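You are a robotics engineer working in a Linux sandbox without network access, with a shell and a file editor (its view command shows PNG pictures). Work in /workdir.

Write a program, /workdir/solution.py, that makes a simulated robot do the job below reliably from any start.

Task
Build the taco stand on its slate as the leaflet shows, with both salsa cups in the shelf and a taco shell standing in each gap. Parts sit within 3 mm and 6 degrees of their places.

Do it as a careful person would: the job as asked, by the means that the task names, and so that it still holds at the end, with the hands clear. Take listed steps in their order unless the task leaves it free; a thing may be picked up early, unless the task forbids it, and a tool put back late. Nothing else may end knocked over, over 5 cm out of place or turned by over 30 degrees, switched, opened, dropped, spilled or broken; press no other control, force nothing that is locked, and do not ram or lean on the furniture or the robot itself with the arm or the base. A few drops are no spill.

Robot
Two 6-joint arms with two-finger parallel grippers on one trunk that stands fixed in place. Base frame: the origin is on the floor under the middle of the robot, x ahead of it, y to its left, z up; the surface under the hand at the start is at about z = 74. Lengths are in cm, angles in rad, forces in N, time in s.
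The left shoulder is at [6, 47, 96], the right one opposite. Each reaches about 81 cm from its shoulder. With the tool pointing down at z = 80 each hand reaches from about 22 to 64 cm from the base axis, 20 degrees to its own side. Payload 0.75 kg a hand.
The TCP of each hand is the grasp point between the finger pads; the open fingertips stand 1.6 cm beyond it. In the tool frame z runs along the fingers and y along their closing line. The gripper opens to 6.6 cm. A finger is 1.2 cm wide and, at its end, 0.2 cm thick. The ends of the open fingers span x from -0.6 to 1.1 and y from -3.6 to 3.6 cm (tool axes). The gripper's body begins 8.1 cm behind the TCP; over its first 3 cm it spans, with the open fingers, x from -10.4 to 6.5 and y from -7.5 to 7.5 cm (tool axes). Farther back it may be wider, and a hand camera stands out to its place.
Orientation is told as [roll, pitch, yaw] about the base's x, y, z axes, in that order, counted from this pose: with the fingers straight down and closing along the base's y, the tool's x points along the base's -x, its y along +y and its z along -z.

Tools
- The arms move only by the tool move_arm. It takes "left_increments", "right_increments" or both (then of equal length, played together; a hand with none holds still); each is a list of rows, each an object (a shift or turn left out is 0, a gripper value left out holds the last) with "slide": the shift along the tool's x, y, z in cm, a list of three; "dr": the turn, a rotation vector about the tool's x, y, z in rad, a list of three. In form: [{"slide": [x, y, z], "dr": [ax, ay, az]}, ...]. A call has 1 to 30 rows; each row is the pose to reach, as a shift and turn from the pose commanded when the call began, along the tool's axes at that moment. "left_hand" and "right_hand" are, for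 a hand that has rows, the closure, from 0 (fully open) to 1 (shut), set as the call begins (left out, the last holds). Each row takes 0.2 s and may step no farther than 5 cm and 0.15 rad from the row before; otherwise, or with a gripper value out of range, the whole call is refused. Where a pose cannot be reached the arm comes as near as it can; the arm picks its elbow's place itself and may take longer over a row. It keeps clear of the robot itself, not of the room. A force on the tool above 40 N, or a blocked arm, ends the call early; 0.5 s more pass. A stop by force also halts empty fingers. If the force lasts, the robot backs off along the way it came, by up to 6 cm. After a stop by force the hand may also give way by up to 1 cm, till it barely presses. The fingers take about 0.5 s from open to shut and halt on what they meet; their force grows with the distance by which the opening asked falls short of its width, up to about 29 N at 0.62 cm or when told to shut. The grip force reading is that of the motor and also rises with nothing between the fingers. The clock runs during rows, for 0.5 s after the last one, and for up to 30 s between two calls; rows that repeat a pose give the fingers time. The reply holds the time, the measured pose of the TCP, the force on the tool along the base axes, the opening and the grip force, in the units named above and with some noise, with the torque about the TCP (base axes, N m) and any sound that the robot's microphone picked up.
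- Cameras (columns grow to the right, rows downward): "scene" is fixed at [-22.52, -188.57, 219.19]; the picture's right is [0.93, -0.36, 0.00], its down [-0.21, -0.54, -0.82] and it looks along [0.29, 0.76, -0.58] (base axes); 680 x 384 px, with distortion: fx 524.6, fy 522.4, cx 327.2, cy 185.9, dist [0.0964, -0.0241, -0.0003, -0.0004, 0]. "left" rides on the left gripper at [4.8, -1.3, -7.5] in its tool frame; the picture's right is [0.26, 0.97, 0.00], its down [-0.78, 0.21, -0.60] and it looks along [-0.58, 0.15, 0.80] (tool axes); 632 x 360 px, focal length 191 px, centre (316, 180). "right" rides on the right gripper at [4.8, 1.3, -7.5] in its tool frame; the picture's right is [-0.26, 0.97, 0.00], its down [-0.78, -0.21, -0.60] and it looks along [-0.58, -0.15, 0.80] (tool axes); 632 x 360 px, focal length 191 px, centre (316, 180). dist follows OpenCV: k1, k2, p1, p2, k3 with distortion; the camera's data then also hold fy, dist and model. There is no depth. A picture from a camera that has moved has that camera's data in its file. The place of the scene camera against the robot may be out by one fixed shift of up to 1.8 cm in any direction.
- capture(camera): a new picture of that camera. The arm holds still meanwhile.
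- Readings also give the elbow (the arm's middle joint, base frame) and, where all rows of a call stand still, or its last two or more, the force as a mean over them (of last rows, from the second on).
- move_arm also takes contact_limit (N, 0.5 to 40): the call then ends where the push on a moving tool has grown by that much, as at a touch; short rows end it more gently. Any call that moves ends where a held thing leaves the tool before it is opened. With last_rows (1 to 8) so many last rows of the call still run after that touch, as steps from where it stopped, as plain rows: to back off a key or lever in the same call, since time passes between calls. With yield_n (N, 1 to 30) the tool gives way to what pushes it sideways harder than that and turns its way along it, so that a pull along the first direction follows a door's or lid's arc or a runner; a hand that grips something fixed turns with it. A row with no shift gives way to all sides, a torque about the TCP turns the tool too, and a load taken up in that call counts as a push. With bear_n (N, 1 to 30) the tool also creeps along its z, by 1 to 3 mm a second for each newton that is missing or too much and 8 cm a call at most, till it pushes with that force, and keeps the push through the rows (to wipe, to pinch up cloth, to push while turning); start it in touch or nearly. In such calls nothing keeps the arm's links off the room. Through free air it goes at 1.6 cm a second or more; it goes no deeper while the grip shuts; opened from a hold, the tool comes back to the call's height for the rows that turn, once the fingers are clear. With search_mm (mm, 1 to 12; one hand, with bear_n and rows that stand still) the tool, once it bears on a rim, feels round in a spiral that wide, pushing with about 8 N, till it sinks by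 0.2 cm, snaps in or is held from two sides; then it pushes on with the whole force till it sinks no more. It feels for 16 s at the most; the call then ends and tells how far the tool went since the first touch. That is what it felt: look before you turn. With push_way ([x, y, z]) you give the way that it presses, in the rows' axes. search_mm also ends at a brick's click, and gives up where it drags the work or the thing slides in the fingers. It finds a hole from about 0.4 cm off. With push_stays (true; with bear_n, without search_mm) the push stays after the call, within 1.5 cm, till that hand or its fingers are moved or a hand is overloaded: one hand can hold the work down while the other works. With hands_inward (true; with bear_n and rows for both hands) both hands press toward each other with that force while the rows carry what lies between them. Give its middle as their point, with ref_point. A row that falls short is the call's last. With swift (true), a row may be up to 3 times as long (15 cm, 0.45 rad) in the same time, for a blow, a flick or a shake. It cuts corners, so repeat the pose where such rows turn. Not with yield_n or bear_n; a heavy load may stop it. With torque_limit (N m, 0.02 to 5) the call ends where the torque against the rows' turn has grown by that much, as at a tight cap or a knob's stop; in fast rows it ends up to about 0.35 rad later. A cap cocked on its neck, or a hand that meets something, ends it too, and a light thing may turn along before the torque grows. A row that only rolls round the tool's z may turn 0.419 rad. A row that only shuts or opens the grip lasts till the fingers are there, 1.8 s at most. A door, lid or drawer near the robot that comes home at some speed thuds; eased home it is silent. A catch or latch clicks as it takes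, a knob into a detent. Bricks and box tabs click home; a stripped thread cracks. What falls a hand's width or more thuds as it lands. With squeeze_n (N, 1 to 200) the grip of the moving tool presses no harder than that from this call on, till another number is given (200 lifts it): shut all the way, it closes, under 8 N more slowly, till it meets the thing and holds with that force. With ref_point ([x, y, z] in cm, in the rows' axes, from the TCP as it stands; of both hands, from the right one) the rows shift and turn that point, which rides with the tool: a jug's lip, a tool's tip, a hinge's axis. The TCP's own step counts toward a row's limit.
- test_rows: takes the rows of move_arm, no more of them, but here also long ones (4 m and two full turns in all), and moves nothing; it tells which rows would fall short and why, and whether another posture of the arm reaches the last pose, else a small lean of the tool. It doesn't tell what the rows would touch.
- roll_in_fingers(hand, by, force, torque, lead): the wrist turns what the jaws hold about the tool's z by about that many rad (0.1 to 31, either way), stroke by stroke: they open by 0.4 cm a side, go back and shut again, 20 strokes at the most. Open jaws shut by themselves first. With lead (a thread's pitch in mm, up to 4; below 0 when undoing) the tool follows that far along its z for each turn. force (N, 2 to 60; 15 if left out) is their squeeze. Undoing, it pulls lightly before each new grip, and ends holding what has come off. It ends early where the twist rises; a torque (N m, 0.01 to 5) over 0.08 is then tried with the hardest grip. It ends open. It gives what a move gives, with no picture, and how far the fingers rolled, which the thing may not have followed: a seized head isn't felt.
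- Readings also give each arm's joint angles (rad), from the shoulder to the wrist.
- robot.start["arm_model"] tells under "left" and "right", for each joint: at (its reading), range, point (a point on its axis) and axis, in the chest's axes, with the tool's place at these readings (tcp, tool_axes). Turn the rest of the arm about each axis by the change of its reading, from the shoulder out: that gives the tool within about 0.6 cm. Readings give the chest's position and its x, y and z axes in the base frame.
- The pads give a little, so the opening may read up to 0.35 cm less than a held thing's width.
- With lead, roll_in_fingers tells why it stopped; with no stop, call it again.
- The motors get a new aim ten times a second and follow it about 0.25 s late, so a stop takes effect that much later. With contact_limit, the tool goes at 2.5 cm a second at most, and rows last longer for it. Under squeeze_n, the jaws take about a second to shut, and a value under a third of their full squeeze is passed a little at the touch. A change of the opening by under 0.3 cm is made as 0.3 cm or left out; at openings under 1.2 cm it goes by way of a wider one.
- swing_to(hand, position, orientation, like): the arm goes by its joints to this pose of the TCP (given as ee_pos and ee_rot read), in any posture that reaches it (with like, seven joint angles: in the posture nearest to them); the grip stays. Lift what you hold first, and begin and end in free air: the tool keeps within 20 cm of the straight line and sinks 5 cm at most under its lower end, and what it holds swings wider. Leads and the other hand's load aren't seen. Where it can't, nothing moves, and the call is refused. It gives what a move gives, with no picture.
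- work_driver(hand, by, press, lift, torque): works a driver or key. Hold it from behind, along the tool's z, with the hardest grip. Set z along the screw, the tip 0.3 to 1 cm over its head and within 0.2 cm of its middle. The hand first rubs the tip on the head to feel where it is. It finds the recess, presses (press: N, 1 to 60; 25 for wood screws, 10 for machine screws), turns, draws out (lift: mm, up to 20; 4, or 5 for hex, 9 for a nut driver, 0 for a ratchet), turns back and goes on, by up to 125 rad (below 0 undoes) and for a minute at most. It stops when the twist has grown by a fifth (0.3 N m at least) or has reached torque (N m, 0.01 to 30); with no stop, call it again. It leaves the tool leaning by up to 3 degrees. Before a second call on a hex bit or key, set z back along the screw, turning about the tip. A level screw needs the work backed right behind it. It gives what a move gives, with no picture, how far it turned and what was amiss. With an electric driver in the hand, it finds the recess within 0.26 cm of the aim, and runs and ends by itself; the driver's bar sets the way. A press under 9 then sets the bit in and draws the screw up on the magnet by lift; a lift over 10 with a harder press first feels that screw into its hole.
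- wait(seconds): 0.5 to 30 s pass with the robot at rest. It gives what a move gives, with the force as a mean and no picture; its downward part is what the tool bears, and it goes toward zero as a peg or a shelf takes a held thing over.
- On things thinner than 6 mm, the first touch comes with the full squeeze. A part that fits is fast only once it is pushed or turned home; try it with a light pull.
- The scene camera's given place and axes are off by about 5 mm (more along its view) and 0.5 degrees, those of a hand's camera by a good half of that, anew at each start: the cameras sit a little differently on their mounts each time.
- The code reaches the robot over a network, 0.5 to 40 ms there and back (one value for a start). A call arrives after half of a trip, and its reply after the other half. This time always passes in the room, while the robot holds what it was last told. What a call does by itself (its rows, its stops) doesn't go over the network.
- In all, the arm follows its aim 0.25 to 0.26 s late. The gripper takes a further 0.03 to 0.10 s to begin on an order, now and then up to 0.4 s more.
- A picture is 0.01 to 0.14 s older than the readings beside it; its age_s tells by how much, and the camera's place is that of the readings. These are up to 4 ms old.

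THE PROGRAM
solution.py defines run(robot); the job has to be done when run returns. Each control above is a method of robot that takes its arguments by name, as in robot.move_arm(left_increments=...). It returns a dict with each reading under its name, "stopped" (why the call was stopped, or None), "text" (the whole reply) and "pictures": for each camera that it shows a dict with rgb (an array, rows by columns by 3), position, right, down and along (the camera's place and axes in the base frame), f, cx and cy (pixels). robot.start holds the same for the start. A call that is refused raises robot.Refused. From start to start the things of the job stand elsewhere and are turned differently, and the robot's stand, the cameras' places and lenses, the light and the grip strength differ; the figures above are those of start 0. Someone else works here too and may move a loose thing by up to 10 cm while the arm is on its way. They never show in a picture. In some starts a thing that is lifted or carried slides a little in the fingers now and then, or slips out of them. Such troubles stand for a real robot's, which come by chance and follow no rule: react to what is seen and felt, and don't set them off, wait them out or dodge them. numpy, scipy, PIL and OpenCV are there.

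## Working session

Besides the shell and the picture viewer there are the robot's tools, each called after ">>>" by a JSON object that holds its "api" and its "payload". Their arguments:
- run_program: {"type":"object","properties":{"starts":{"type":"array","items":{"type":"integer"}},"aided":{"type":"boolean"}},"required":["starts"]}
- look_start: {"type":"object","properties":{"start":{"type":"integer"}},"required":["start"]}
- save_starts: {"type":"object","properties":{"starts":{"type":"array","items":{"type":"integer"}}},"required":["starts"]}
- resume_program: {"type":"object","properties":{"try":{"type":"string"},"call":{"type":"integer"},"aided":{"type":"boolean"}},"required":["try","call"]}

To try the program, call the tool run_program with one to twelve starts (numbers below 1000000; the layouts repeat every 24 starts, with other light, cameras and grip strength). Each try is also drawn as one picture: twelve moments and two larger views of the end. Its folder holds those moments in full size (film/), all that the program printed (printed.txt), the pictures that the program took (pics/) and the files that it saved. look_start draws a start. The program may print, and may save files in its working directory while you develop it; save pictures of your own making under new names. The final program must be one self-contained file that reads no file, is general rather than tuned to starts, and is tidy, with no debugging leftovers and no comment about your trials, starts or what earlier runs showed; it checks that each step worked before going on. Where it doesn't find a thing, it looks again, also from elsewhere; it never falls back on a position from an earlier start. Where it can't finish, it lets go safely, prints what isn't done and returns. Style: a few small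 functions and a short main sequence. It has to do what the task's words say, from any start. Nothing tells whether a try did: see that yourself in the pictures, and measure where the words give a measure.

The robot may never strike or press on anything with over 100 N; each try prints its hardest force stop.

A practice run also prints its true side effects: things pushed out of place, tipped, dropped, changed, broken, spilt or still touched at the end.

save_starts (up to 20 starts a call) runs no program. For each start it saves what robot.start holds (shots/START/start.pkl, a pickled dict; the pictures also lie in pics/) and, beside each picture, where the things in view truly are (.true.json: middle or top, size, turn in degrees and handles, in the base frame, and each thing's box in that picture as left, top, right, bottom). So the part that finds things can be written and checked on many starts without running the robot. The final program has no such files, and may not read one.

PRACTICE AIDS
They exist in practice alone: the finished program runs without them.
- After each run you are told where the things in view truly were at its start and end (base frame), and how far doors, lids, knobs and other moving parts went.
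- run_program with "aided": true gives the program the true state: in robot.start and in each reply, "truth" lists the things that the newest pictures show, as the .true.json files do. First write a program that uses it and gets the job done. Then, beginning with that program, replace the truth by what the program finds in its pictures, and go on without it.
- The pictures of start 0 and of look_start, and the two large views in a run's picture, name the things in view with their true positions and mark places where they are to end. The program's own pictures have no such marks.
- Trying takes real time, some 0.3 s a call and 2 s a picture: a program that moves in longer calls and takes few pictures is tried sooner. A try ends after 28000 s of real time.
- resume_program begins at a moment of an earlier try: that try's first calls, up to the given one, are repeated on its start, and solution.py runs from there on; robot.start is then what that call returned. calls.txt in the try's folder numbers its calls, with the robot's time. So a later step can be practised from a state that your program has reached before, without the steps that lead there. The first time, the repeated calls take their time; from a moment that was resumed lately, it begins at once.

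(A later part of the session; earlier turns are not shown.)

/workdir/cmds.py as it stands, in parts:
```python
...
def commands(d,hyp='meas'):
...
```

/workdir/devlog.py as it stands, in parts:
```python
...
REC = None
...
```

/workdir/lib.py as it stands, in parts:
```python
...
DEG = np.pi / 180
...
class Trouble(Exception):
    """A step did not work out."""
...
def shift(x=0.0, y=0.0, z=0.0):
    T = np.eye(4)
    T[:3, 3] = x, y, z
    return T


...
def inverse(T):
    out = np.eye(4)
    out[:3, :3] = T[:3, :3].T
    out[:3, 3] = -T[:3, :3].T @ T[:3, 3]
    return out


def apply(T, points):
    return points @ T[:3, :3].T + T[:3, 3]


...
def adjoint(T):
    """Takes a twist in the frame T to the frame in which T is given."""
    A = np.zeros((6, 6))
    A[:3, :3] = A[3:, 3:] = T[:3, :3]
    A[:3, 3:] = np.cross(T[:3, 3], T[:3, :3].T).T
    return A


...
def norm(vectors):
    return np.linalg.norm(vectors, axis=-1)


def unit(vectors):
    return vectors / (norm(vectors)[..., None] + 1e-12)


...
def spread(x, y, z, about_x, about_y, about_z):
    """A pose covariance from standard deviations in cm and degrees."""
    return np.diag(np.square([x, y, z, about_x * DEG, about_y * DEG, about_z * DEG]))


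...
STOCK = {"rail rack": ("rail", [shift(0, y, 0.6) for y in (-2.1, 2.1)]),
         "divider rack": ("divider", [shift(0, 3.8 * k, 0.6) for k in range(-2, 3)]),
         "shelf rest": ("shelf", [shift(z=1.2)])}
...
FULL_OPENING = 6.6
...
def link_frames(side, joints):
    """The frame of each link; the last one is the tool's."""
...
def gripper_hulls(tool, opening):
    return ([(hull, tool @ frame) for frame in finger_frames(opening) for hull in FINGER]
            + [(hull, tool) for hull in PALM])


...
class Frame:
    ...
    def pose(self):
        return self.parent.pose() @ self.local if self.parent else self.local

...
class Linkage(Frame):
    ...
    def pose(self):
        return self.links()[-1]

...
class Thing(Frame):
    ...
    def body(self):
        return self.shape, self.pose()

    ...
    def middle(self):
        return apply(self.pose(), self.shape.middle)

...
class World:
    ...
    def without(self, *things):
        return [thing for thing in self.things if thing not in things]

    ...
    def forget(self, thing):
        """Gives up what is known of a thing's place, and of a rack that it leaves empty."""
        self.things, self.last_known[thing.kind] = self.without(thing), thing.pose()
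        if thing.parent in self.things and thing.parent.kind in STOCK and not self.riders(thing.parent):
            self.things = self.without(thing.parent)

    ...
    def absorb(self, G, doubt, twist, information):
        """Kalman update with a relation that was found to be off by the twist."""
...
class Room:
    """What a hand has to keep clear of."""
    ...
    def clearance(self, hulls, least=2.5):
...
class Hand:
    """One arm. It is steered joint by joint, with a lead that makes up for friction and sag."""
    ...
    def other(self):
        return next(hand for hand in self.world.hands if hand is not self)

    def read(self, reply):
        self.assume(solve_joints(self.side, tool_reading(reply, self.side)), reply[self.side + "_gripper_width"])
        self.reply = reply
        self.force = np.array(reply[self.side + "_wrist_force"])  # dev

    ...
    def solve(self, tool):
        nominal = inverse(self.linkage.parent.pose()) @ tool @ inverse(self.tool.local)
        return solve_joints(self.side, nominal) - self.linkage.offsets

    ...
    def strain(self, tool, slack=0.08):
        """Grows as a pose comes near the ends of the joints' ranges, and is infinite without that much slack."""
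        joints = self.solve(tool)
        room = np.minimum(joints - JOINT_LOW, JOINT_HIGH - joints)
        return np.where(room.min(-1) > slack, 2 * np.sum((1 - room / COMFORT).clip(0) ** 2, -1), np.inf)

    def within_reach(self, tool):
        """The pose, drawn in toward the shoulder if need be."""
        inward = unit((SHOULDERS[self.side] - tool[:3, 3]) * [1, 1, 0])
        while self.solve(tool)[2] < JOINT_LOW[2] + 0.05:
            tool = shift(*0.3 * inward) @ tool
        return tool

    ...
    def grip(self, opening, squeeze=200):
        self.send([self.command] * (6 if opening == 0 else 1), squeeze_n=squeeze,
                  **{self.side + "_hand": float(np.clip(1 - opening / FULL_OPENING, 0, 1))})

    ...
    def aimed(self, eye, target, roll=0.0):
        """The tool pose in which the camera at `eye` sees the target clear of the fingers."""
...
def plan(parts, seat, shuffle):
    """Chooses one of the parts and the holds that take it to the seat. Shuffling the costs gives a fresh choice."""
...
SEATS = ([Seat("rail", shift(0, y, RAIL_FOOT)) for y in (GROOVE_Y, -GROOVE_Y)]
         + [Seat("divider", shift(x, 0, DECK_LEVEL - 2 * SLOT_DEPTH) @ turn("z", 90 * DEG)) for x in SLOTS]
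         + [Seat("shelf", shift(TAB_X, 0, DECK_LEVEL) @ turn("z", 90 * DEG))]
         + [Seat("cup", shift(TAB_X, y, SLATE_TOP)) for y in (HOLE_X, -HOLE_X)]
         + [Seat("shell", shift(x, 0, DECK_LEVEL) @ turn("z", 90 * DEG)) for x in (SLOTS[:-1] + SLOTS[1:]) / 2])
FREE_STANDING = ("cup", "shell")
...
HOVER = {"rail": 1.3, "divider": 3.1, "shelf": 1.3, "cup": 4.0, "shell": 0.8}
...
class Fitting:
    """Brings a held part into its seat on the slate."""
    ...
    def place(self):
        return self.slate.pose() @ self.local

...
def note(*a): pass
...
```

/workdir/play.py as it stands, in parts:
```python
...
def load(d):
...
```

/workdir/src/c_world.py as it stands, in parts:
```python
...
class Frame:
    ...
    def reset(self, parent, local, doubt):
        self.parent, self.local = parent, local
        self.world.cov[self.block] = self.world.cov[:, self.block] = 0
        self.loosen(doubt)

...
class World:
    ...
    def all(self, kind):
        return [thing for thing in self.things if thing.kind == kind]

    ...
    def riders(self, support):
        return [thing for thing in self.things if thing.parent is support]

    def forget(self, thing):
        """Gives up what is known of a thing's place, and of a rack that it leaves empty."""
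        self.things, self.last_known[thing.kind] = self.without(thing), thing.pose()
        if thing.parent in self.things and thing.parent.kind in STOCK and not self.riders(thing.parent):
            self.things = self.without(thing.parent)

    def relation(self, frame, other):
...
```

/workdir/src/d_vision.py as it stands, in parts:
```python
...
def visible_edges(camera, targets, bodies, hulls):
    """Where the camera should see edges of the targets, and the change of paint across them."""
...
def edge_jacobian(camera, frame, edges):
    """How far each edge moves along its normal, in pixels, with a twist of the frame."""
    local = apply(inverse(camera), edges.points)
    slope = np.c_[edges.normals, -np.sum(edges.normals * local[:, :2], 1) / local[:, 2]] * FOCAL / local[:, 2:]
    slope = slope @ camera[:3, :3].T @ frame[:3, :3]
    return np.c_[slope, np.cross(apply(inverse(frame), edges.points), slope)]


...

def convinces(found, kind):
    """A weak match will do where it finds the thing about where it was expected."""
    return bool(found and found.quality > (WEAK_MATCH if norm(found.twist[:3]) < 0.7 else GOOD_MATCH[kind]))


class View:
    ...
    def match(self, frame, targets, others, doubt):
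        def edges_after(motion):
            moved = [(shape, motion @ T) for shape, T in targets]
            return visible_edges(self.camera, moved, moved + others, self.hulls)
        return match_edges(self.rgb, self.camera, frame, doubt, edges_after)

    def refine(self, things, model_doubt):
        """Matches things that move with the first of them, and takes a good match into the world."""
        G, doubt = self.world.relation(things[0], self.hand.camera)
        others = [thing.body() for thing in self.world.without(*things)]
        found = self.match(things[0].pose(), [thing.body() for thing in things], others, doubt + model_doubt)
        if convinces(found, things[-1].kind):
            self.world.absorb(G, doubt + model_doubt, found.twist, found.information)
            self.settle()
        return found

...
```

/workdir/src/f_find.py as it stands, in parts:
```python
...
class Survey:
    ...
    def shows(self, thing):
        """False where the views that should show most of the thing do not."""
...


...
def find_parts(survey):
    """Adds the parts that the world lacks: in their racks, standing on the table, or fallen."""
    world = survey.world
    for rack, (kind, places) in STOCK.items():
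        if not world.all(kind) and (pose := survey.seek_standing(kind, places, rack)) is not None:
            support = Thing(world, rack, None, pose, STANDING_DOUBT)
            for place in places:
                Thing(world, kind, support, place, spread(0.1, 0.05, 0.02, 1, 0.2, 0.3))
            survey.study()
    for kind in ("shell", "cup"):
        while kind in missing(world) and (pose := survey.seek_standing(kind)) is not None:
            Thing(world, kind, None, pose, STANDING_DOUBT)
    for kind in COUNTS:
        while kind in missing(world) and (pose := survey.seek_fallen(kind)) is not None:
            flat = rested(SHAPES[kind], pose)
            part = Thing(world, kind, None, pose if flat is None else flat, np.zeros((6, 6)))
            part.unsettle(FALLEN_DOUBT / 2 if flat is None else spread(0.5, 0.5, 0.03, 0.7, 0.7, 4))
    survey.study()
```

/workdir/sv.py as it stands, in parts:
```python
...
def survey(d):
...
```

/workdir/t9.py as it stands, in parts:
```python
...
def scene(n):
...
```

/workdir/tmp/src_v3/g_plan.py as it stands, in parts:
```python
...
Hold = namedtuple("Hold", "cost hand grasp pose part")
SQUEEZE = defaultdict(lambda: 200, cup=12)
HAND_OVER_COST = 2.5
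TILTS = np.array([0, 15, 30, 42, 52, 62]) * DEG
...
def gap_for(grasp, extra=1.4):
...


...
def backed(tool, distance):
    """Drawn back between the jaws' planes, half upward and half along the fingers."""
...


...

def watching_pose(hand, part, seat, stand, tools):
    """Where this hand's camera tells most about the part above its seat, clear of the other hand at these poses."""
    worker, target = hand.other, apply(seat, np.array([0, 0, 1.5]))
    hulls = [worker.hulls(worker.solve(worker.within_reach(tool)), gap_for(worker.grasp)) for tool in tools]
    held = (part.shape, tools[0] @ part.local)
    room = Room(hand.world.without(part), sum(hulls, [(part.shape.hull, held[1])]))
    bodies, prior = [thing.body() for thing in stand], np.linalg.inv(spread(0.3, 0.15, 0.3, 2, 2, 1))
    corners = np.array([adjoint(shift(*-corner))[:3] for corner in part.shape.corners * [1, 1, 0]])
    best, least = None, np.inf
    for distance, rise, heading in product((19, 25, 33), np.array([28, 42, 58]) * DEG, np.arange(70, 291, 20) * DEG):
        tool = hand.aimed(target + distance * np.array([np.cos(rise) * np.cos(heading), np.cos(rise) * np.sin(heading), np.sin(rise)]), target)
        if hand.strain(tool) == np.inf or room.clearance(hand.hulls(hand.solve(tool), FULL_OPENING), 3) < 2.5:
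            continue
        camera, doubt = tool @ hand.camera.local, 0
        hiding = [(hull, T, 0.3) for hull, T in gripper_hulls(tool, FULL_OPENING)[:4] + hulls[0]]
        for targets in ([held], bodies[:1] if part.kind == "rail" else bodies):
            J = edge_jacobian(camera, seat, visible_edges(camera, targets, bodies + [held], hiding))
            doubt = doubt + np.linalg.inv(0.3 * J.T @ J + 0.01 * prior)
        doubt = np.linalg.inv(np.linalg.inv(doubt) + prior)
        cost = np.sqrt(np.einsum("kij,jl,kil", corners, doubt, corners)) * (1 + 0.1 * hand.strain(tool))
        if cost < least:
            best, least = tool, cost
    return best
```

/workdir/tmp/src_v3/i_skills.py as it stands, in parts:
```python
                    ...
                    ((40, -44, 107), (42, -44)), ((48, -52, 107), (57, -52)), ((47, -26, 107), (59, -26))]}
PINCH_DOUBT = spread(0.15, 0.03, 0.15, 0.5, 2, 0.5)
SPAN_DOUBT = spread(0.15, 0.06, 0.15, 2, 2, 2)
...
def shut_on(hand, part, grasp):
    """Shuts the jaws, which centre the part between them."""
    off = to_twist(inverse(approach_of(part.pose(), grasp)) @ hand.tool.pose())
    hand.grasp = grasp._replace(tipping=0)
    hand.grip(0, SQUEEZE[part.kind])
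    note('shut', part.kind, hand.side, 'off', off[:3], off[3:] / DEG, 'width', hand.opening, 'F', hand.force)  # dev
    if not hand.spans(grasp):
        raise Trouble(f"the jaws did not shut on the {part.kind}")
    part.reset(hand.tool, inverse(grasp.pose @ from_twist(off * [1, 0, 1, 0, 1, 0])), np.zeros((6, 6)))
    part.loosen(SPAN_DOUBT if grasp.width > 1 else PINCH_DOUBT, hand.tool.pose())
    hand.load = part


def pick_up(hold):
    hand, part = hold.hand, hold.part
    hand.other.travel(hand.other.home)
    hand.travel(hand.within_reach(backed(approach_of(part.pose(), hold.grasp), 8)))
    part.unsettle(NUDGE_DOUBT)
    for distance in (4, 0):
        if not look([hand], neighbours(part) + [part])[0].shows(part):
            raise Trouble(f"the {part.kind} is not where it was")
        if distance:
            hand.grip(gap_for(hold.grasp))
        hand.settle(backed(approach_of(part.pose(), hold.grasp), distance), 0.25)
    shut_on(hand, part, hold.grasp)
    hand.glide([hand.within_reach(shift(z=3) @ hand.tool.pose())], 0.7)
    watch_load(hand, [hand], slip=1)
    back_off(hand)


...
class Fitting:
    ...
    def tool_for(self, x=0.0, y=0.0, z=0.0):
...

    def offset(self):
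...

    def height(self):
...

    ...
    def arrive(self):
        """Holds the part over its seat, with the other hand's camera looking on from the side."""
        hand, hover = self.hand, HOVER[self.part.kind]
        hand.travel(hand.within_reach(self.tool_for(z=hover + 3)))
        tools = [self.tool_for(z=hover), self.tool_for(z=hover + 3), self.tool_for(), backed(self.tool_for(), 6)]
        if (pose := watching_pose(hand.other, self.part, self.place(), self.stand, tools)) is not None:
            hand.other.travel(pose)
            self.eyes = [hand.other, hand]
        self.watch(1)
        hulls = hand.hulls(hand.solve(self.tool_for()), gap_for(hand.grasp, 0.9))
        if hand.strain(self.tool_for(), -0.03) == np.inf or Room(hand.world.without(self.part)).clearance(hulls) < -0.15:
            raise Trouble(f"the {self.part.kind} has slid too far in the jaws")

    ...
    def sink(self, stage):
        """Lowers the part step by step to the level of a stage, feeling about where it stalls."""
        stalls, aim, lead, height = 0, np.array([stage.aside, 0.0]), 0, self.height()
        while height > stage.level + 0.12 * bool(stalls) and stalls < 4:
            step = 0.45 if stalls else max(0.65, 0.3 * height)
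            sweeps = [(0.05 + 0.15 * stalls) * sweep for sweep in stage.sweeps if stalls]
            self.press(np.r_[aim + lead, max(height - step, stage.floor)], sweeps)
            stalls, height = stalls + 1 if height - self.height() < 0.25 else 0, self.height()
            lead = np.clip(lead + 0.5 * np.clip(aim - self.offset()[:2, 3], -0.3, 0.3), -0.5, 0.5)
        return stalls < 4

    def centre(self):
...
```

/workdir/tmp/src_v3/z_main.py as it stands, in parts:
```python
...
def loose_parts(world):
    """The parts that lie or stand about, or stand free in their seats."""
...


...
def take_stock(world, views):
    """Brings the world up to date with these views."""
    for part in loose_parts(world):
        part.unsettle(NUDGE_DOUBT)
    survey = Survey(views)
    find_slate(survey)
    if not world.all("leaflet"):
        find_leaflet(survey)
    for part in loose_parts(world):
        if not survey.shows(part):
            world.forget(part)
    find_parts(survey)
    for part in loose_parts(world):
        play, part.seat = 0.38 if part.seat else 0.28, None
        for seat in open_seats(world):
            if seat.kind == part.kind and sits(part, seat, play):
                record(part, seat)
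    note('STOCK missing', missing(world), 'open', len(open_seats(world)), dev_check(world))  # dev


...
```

```bash
cd /workdir; export OMP_NUM_THREADS=1; python - <<'E'
def sub(f,a,b,n=1):
    s=open('src/'+f).read(); assert s.count(a)>=1,(f,a); open('src/'+f,'w').write(s.replace(a,b,n))
sub('d_vision.py','''def convinces(''','''def range_doubt(camera, shape, pose):
    """A small thing that looks a little larger or smaller than its model would pass for nearer or farther."""
    sight = np.r_[apply(inverse(pose), camera[:3, 3]) - shape.middle, 0, 0, 0] * 0.03 / shape.radius
    return np.outer(sight, sight)


def convinces(''')
sub('d_vision.py','''        others = [thing.body() for thing in self.world.without(*things)]
        found = self.match(things[0].pose(), [thing.body() for thing in things], others, doubt + model_doubt)
        if convinces(found, things[-1].kind):
            self.world.absorb(G, doubt + model_doubt, found.twist, found.information)
''','''        doubt += model_doubt + range_doubt(self.camera, *things[0].body())
        others = [thing.body() for thing in self.world.without(*things)]
        found = self.match(things[0].pose(), [thing.body() for thing in things], others, doubt)
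        if convinces(found, things[-1].kind):
            self.world.absorb(G, doubt, found.twist, found.information)
''')
s=open('src/g_plan.py').read()
a=s.index('def watching_pose')
s=s[:a]+'''def watching_pose(hand, part, seat, stand, tools):
    """Where this hand's camera adds most to the other's at the first of these poses, and is clear of it at all of them."""
    worker, target = hand.other, apply(seat, np.array([0, 0, 1.5]))
    hulls = [worker.hulls(worker.solve(worker.within_reach(tool)), gap_for(worker.grasp)) for tool in tools]
    held, bodies = (part.shape, tools[0] @ part.local), [thing.body() for thing in stand]
    room = Room(hand.world.without(part), sum(hulls, [(part.shape.hull, held[1])]))
    prior = np.linalg.inv(spread(0.3, 0.15, 0.3, 2, 2, 1))

    def information(camera, hiding):
        doubt = range_doubt(camera, *held)
        for targets in ([held], bodies[:1] if part.kind == "rail" else bodies):
            edges = visible_edges(camera, targets, bodies + [held], [(hull, T, 0.3) for hull, T in hiding])
            J = edge_jacobian(camera, seat, edges)
            doubt += np.linalg.inv(0.3 * (len(J) > 25) * J.T @ J + 0.01 * prior)
        return np.linalg.inv(doubt)
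    known = prior + 0.3 * information(tools[0] @ worker.camera.local, worker.hulls(worker.solve(tools[0]))[:4])
    corners = np.array([adjoint(shift(*-corner))[:3] for corner in part.shape.corners * [1, 1, 0]])
    best, least = None, np.inf
    for distance, rise, heading in product((19, 25, 33), np.array([28, 42, 58]) * DEG, np.arange(70, 291, 20) * DEG):
        tool = hand.aimed(target + distance * np.array([np.cos(rise) * np.cos(heading), np.cos(rise) * np.sin(heading), np.sin(rise)]), target)
        if hand.strain(tool) == np.inf or room.clearance(hand.hulls(hand.solve(tool), FULL_OPENING), 3) < 2.5:
            continue
        doubt = np.linalg.inv(known + information(tool @ hand.camera.local, gripper_hulls(tool, FULL_OPENING)[:4] + hulls[0]))
        cost = np.sqrt(np.einsum("kij,jl,kil", corners, doubt, corners)) * (1 + 0.1 * hand.strain(tool))
        if cost < least:
            best, least = tool, cost
    return best
'''
open('src/g_plan.py','w').write(s)
sub('i_skills.py','''        tools = [self.tool_for(z=hover), self.tool_for(z=hover + 3), self.tool_for(), backed(self.tool_for(), 6)]
''','''        heights = (0, hover) if self.part.kind in FREE_STANDING else (hover, 0)
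        tools = [self.tool_for(z=z) for z in (*heights, hover + 3)] + [backed(self.tool_for(), 6)]
''')
sub('i_skills.py','''            stalls, height = stalls + 1 if height - self.height() < 0.25 else 0, self.height()
''','''            stalls, height = stalls + 1 if height - self.height() < 0.25 else 0, self.height()
            if sweeps and not stalls:
                aim += stage.sweeps[0][:2] * (self.offset()[:2, 3] - aim)
''')
sub('i_skills.py','''        """Lowers the part step by step to the level of a stage, feeling about where it stalls."""''',
'''        """Lowers the part step by step to the level of a stage. It feels about where it stalls, and keeps to the way found."""''')
sub('i_skills.py','''            raise Trouble(f"the {part.kind} is not where it was")
''','''            hand.world.forget(part)
            raise Trouble(f"the {part.kind} is not where it was")
''')
sub('i_skills.py','hand.grip(0, SQUEEZE[part.kind])','hand.grip(0, GENTLE_SQUEEZE if part.kind in FREE_STANDING and grasp.width > 1 else 200)')
sub('g_plan.py','SQUEEZE = defaultdict(lambda: 200, cup=12)\n','')
sub('i_skills.py','PINCH_DOUBT =','GENTLE_SQUEEZE = 12\nPINCH_DOUBT =')
E
cat > inject.py <<'E'

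# ---- dev: drop injection
INJ = dict(rng=None, at=None, n=0, kinds={})
_send, _shut = Hand.send, shut_on
def shut_on(hand, part, grasp):
    _shut(hand, part, grasp)
    if INJ['rng'] is None: INJ['rng'] = np.random.default_rng(int(abs(hash(tuple(np.round(REC.start['left_wrist_force'] + REC.start['right_wrist_force'], 1).tolist()))) % 10**9))
    r = INJ['rng']; INJ['at'] = None
    chance = dict(rail=.22, divider=.12, shelf=.3, cup=.3, shell=.2)[part.kind]
    if INJ['n'] < 4 and not INJ['kinds'].get(part.kind) and r.random() < chance:
        INJ['at'] = r.choice([r.uniform(2, 8), r.uniform(8, 22), r.uniform(15, 40)]); INJ['way'] = 0
def send(self, commands, **options):
    if self.load is None or INJ['at'] is None or options: return _send(self, commands, **options)
    P = np.array([link_frames(self.side, c)[-1][:3, 3] for c in [self.command] + list(commands)])
    way = INJ['way'] + np.cumsum(norm(np.diff(P, axis=0))); k = int(np.searchsorted(way, INJ['at']))
    if k >= len(commands): INJ['way'] = way[-1]; return _send(self, commands)
    INJ['at'] = None; INJ['n'] += 1; INJ['kinds'][self.load.kind] = 1
    if k: _send(self, commands[:k])
    note('INJECT', self.load.kind, self.side, self.load.middle())
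    _send(self, (list(commands[k:k + 3]) + [commands[-1]] * 3)[:3], **{self.side + '_hand': float(max(0, 1 - (self.opening + 2.0) / 6.6))})
    self.grip(0, 12)
    raise Trouble('injected drop')
Hand.send = send
E
./dev.sh inject.py; (python rp.py runs/018_start{104,90,91,93,94,95} > tmp/a.txt &  python rp.py runs/018_start{96,97,99,102,109,121} > tmp/b.txt; wait); cat tmp/a.txt tmp/b.txt | grep "cup\|runs" | cut -c1-150; cat t9.py | head -40; cat fake.py | head -60
```

```text
runs/018_start104 [] [(np.float64(1.1), 'divider'), (np.float64(1.0), 'divider')] leaflet [73.42 -5.99 87.1 ] t 11
runs/018_start90 [] [(np.float64(0.7), 'shell'), (np.float64(0.6), 'cup')] leaflet [74.93 -7.15 87.11] t 11
runs/018_start91 [] [(np.float64(0.7), 'divider'), (np.float64(0.7), 'divider')] leaflet [ 83.1  -15.16  87.11] t 11
runs/018_start93 [] [(np.float64(0.4), 'shelf'), (np.float64(0.4), 'divider')] leaflet [73.92 17.06 87.1 ] t 11
runs/018_start94 [] [(np.float64(0.2), 'shell'), (np.float64(0.2), 'shell')] leaflet [87.49 11.4  87.11] t 10
runs/018_start95 [] [(np.float64(0.5), 'shell'), (np.float64(0.4), 'shell')] leaflet [79.54 -7.68 87.11] t 11
runs/018_start96 [] [(np.float64(0.5), 'shell'), (np.float64(0.4), 'shell')] leaflet [75.53 -9.3  87.1 ] t 11
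runs/018_start97 [] [(np.float64(1.4), 'shell'), (np.float64(1.2), 'shell')] leaflet [83.02 18.14 87.11] t 11
runs/018_start99 [] [(np.float64(0.8), 'divider'), (np.float64(0.8), 'divider')] leaflet [ 77.   -11.81  87.11] t 11
runs/018_start102 [] [(np.float64(0.7), 'shell'), (np.float64(0.6), 'slate')] leaflet [79.73 -0.47 87.12] t 11
runs/018_start109 [] [(np.float64(0.8), 'shell'), (np.float64(0.7), 'shell')] leaflet [76.03 -2.5  87.11] t 11
runs/018_start121 [] [(np.float64(1.4), 'shell'), (np.float64(1.2), 'shell')] leaflet [82.97 18.17 87.1 ] t 11
# offline planning on true layouts
from sv import *
import time,sys
def scene(n):
    r=type('R',(),{})(); r.start=pickle.load(open(f'shots/{n}/start.pkl','rb')); w=World(); H=[Hand(r,w,s) for s in('left','right')]
    for h in H: h.assume(h.solve(h.home),6.6)
    TT=true_things(tr.truth(n)); Z=np.zeros((6,6)); T=[T for k,T in TT if k=='slate'][0]
    slate=w.slate=Thing(w,'slate',None,T@turn('z',np.pi*(T[1,0]>0)),Z)
    for rack,(kind,places) in STOCK.items():
        Ts=[T for k,T in TT if k==kind]; C=Ts[0].copy(); C[:3,3]=np.mean([T[:3,3] for T in Ts],0); C[2,3]=74
        r=Thing(w,rack,None,C,Z)
        for p in places: Thing(w,kind,r,p,Z)
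    for k,T in TT:
        if k in('cup','shell'): Thing(w,k,None,T,Z)
    return w,H,slate
def desc(h):
    T=(EYE if h.pose is None else h.pose)@h.grasp.pose; return '%s%.0f%s%s'%(h.hand.side[0],np.degrees(np.arccos(-T[2,2])),'/%.1f'%h.cost if h.cost>2 else '','t%.2f'%h.grasp.tipping if h.grasp.tipping else '')
if __name__=='__main__':
  for n in eval(sys.argv[1]):
    w,H,slate=scene(n); t0=time.time(); out=[]
    for kind,local in SEATS:
        seat=slate.pose()@local; loose=[t for t in w.all(kind) if t.parent is not slate]
        if not loose: out.append('MISSING'); continue
        try:
            R=plan(loose,seat,lambda h:h); a=R[0][0]; out.append(kind[:1]+':'+''.join(('>' if m is not None else '=' if k else '')+desc(h) for k,(h,m) in enumerate(R)))
            a.part.reset(slate,local,np.zeros((6,6)))
        except Trouble as e: out.append(kind+' FAIL'); loose[0].reset(slate,local,np.zeros((6,6)))
    print(n,'%.0fs'%(time.time()-t0),' '.join(out),flush=True)
# kinematic stand-in for quick syntax checks
import pickle, numpy as np, sys
import solution as S
class Fake:
    class Refused(Exception): pass
    replay=True
    def __init__(s,i=0):
        s.start=pickle.load(open(f'shots/{i}/start.pkl','rb')); s.r=dict(s.start); s.T={k:S.tool_reading(s.start,k) for k in('left','right')}
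    def move_arm(s,**kw):
        for k in s.T:
            rows=kw.get(k+'_increments')
            if rows:
                last=np.eye(4); assert len(rows)<=30
                for r in rows:
                    D=S.from_twist(np.r_[r['slide'],r['dr']]); t=S.to_twist(S.inverse(last)@D); last=D
                    assert S.norm(t[:3])<5 and S.norm(t[3:])<.15,t
                s.T[k]=s.T[k]@D; s.r['time_s']+=.5+.2*len(rows)
                s.r[k+'_ee_pos']=s.T[k][:3,3]; s.r[k+'_ee_rot']=S.Rotation.from_matrix((s.T[k]@S.TOOL_DOWN)[:3,:3]).as_euler('xyz')
        return {**s.r,'pictures':None}
    def capture(s,camera): return {'pictures':{camera:s.start['pictures'][camera]}}
if __name__=="__main__": S.OFFLINE=True; S.run(Fake())
```

```bash
cd /workdir; export OMP_NUM_THREADS=1; python - <<'E'
def sub(f,a,b,n=1):
    s=open('src/'+f).read(); assert s.count(a)>=1,(f,a); open('src/'+f,'w').write(s.replace(a,b,n))
sub('c_world.py','''        """Gives up what is known of a thing's place, and of a rack that it leaves empty."""
''','')
sub('c_world.py','''        if thing.parent in self.things and thing.parent.kind in STOCK and not self.riders(thing.parent):
            self.things = self.without(thing.parent)
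''','')
sub('z_main.py','''    for part in loose_parts(world):
        if not survey.shows(part):
            world.forget(part)
''','''    for thing in loose_parts(world) + [rack for rack in world.things if rack.kind in STOCK]:
        if not survey.shows(thing) and not world.riders(thing):
            world.forget(thing)
''')
sub('f_find.py',"if not world.all(kind) and (pose","if not world.all(kind) + world.all(rack) and (pose")
E
./dev.sh inject.py; cat > t15.py <<'E'
from t9 import *
for n in eval(sys.argv[1]):
    w,H,slate=scene(n); out=[]; t0=time.time()
    for kind,local in SEATS:
        seat=slate.pose()@local; loose=[t for t in w.all(kind) if t.parent is not slate]
        R=plan(loose,seat,lambda h:h); h=R[-1][0]; part=R[0][0].part; hand=h.hand
        part.reset(hand.tool,inverse(h.grasp.pose),np.zeros((6,6))); hand.load,hand.grasp=part,h.grasp; hand.opening=h.grasp.width
        f=Fitting(hand,None,h.pose); hover=HOVER[kind]; hs=(0,hover) if kind in FREE_STANDING else (hover,0)
        tools=[f.tool_for(z=z) for z in(*hs,hover+3)]+[backed(f.tool_for(),6)]
        p=watching_pose(hand.other,part,f.place(),f.stand,tools); mid=apply(seat,part.shape.middle)
        if p is None: out.append(kind[0]+':None')
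        else:
            a=(p@hand.other.camera.local)[:3,3]-mid; b=(tools[0]@hand.camera.local)[:3,3]-mid
            out.append('%s:d%.0f a%.0f'%(kind[0],norm(a),np.degrees(np.arccos(unit(a)@unit(b)))))
        hand.load=None; hand.opening=6.6; part.reset(slate,local,np.zeros((6,6)))
    print(n,'%.0fs'%(time.time()-t0),' '.join(out),flush=True)
E
(python t15.py "[22,1,8,19]" > tmp/a.txt & python t15.py "[0,3,13,23]" > tmp/b.txt; wait); cat tmp/a.txt tmp/b.txt
```

```text
22 8s r:d19 a85 r:d19 a63 d:d24 a70 d:d24 a70 d:d24 a70 d:d18 a82 d:d32 a50 s:d26 a46 c:d32 a72 c:d25 a85 s:d18 a83 s:d32 a43 s:d24 a58 s:d24 a58
1 9s r:d25 a68 r:d25 a63 d:d24 a55 d:d24 a86 d:d24 a63 d:d24 a63 d:d24 a71 s:d20 a69 c:d24 a62 c:d25 a90 s:d32 a60 s:d32 a60 s:d32 a44 s:d24 a67
8 14s r:d19 a66 r:d25 a81 d:d24 a66 d:d24 a48 d:d24 a48 d:d18 a69 d:d18 a69 s:d20 a74 c:d25 a55 c:d25 a88 s:d18 a71 s:d24 a61 s:d24 a77 s:d24 a86
19 9s r:d25 a122 r:d25 a122 d:d24 a57 d:d24 a61 d:d24 a62 d:d32 a56 d:d24 a71 s:d26 a69 c:d33 a76 c:d25 a70 s:d18 a91 s:d32 a64 s:d24 a77 s:d24 a47
0 11s r:d25 a62 r:d25 a96 d:d24 a61 d:d24 a41 d:d18 a78 d:d18 a66 d:d24 a64 s:d20 a63 c:d25 a51 c:d25 a52 s:d24 a62 s:d24 a80 s:d24 a86 s:d24 a87
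3 11s r:d19 a72 r:d25 a89 d:d24 a59 d:d24 a60 d:d24 a61 d:d24 a70 d:d24 a70 s:d20 a67 c:d25 a62 c:d25 a56 s:d18 a86 s:d24 a85 s:d24 a47 s:d24 a47
13 10s r:d19 a66 r:d25 a71 d:d24 a59 d:d24 a39 d:d24 a39 d:d24 a70 d:d24 a70 s:d20 a66 c:d25 a62 c:d19 a69 s:d24 a70 s:d24 a61 s:d24 a81 s:d24 a30
23 9s r:d25 a62 r:d25 a52 d:d18 a86 d:d24 a61 d:d24 a68 d:d32 a52 d:d32 a52 s:d34 a55 c:d33 a88 c:d25 a54 s:d24 a80 s:d24 a86 s:d24 a88 s:d24 a93
```

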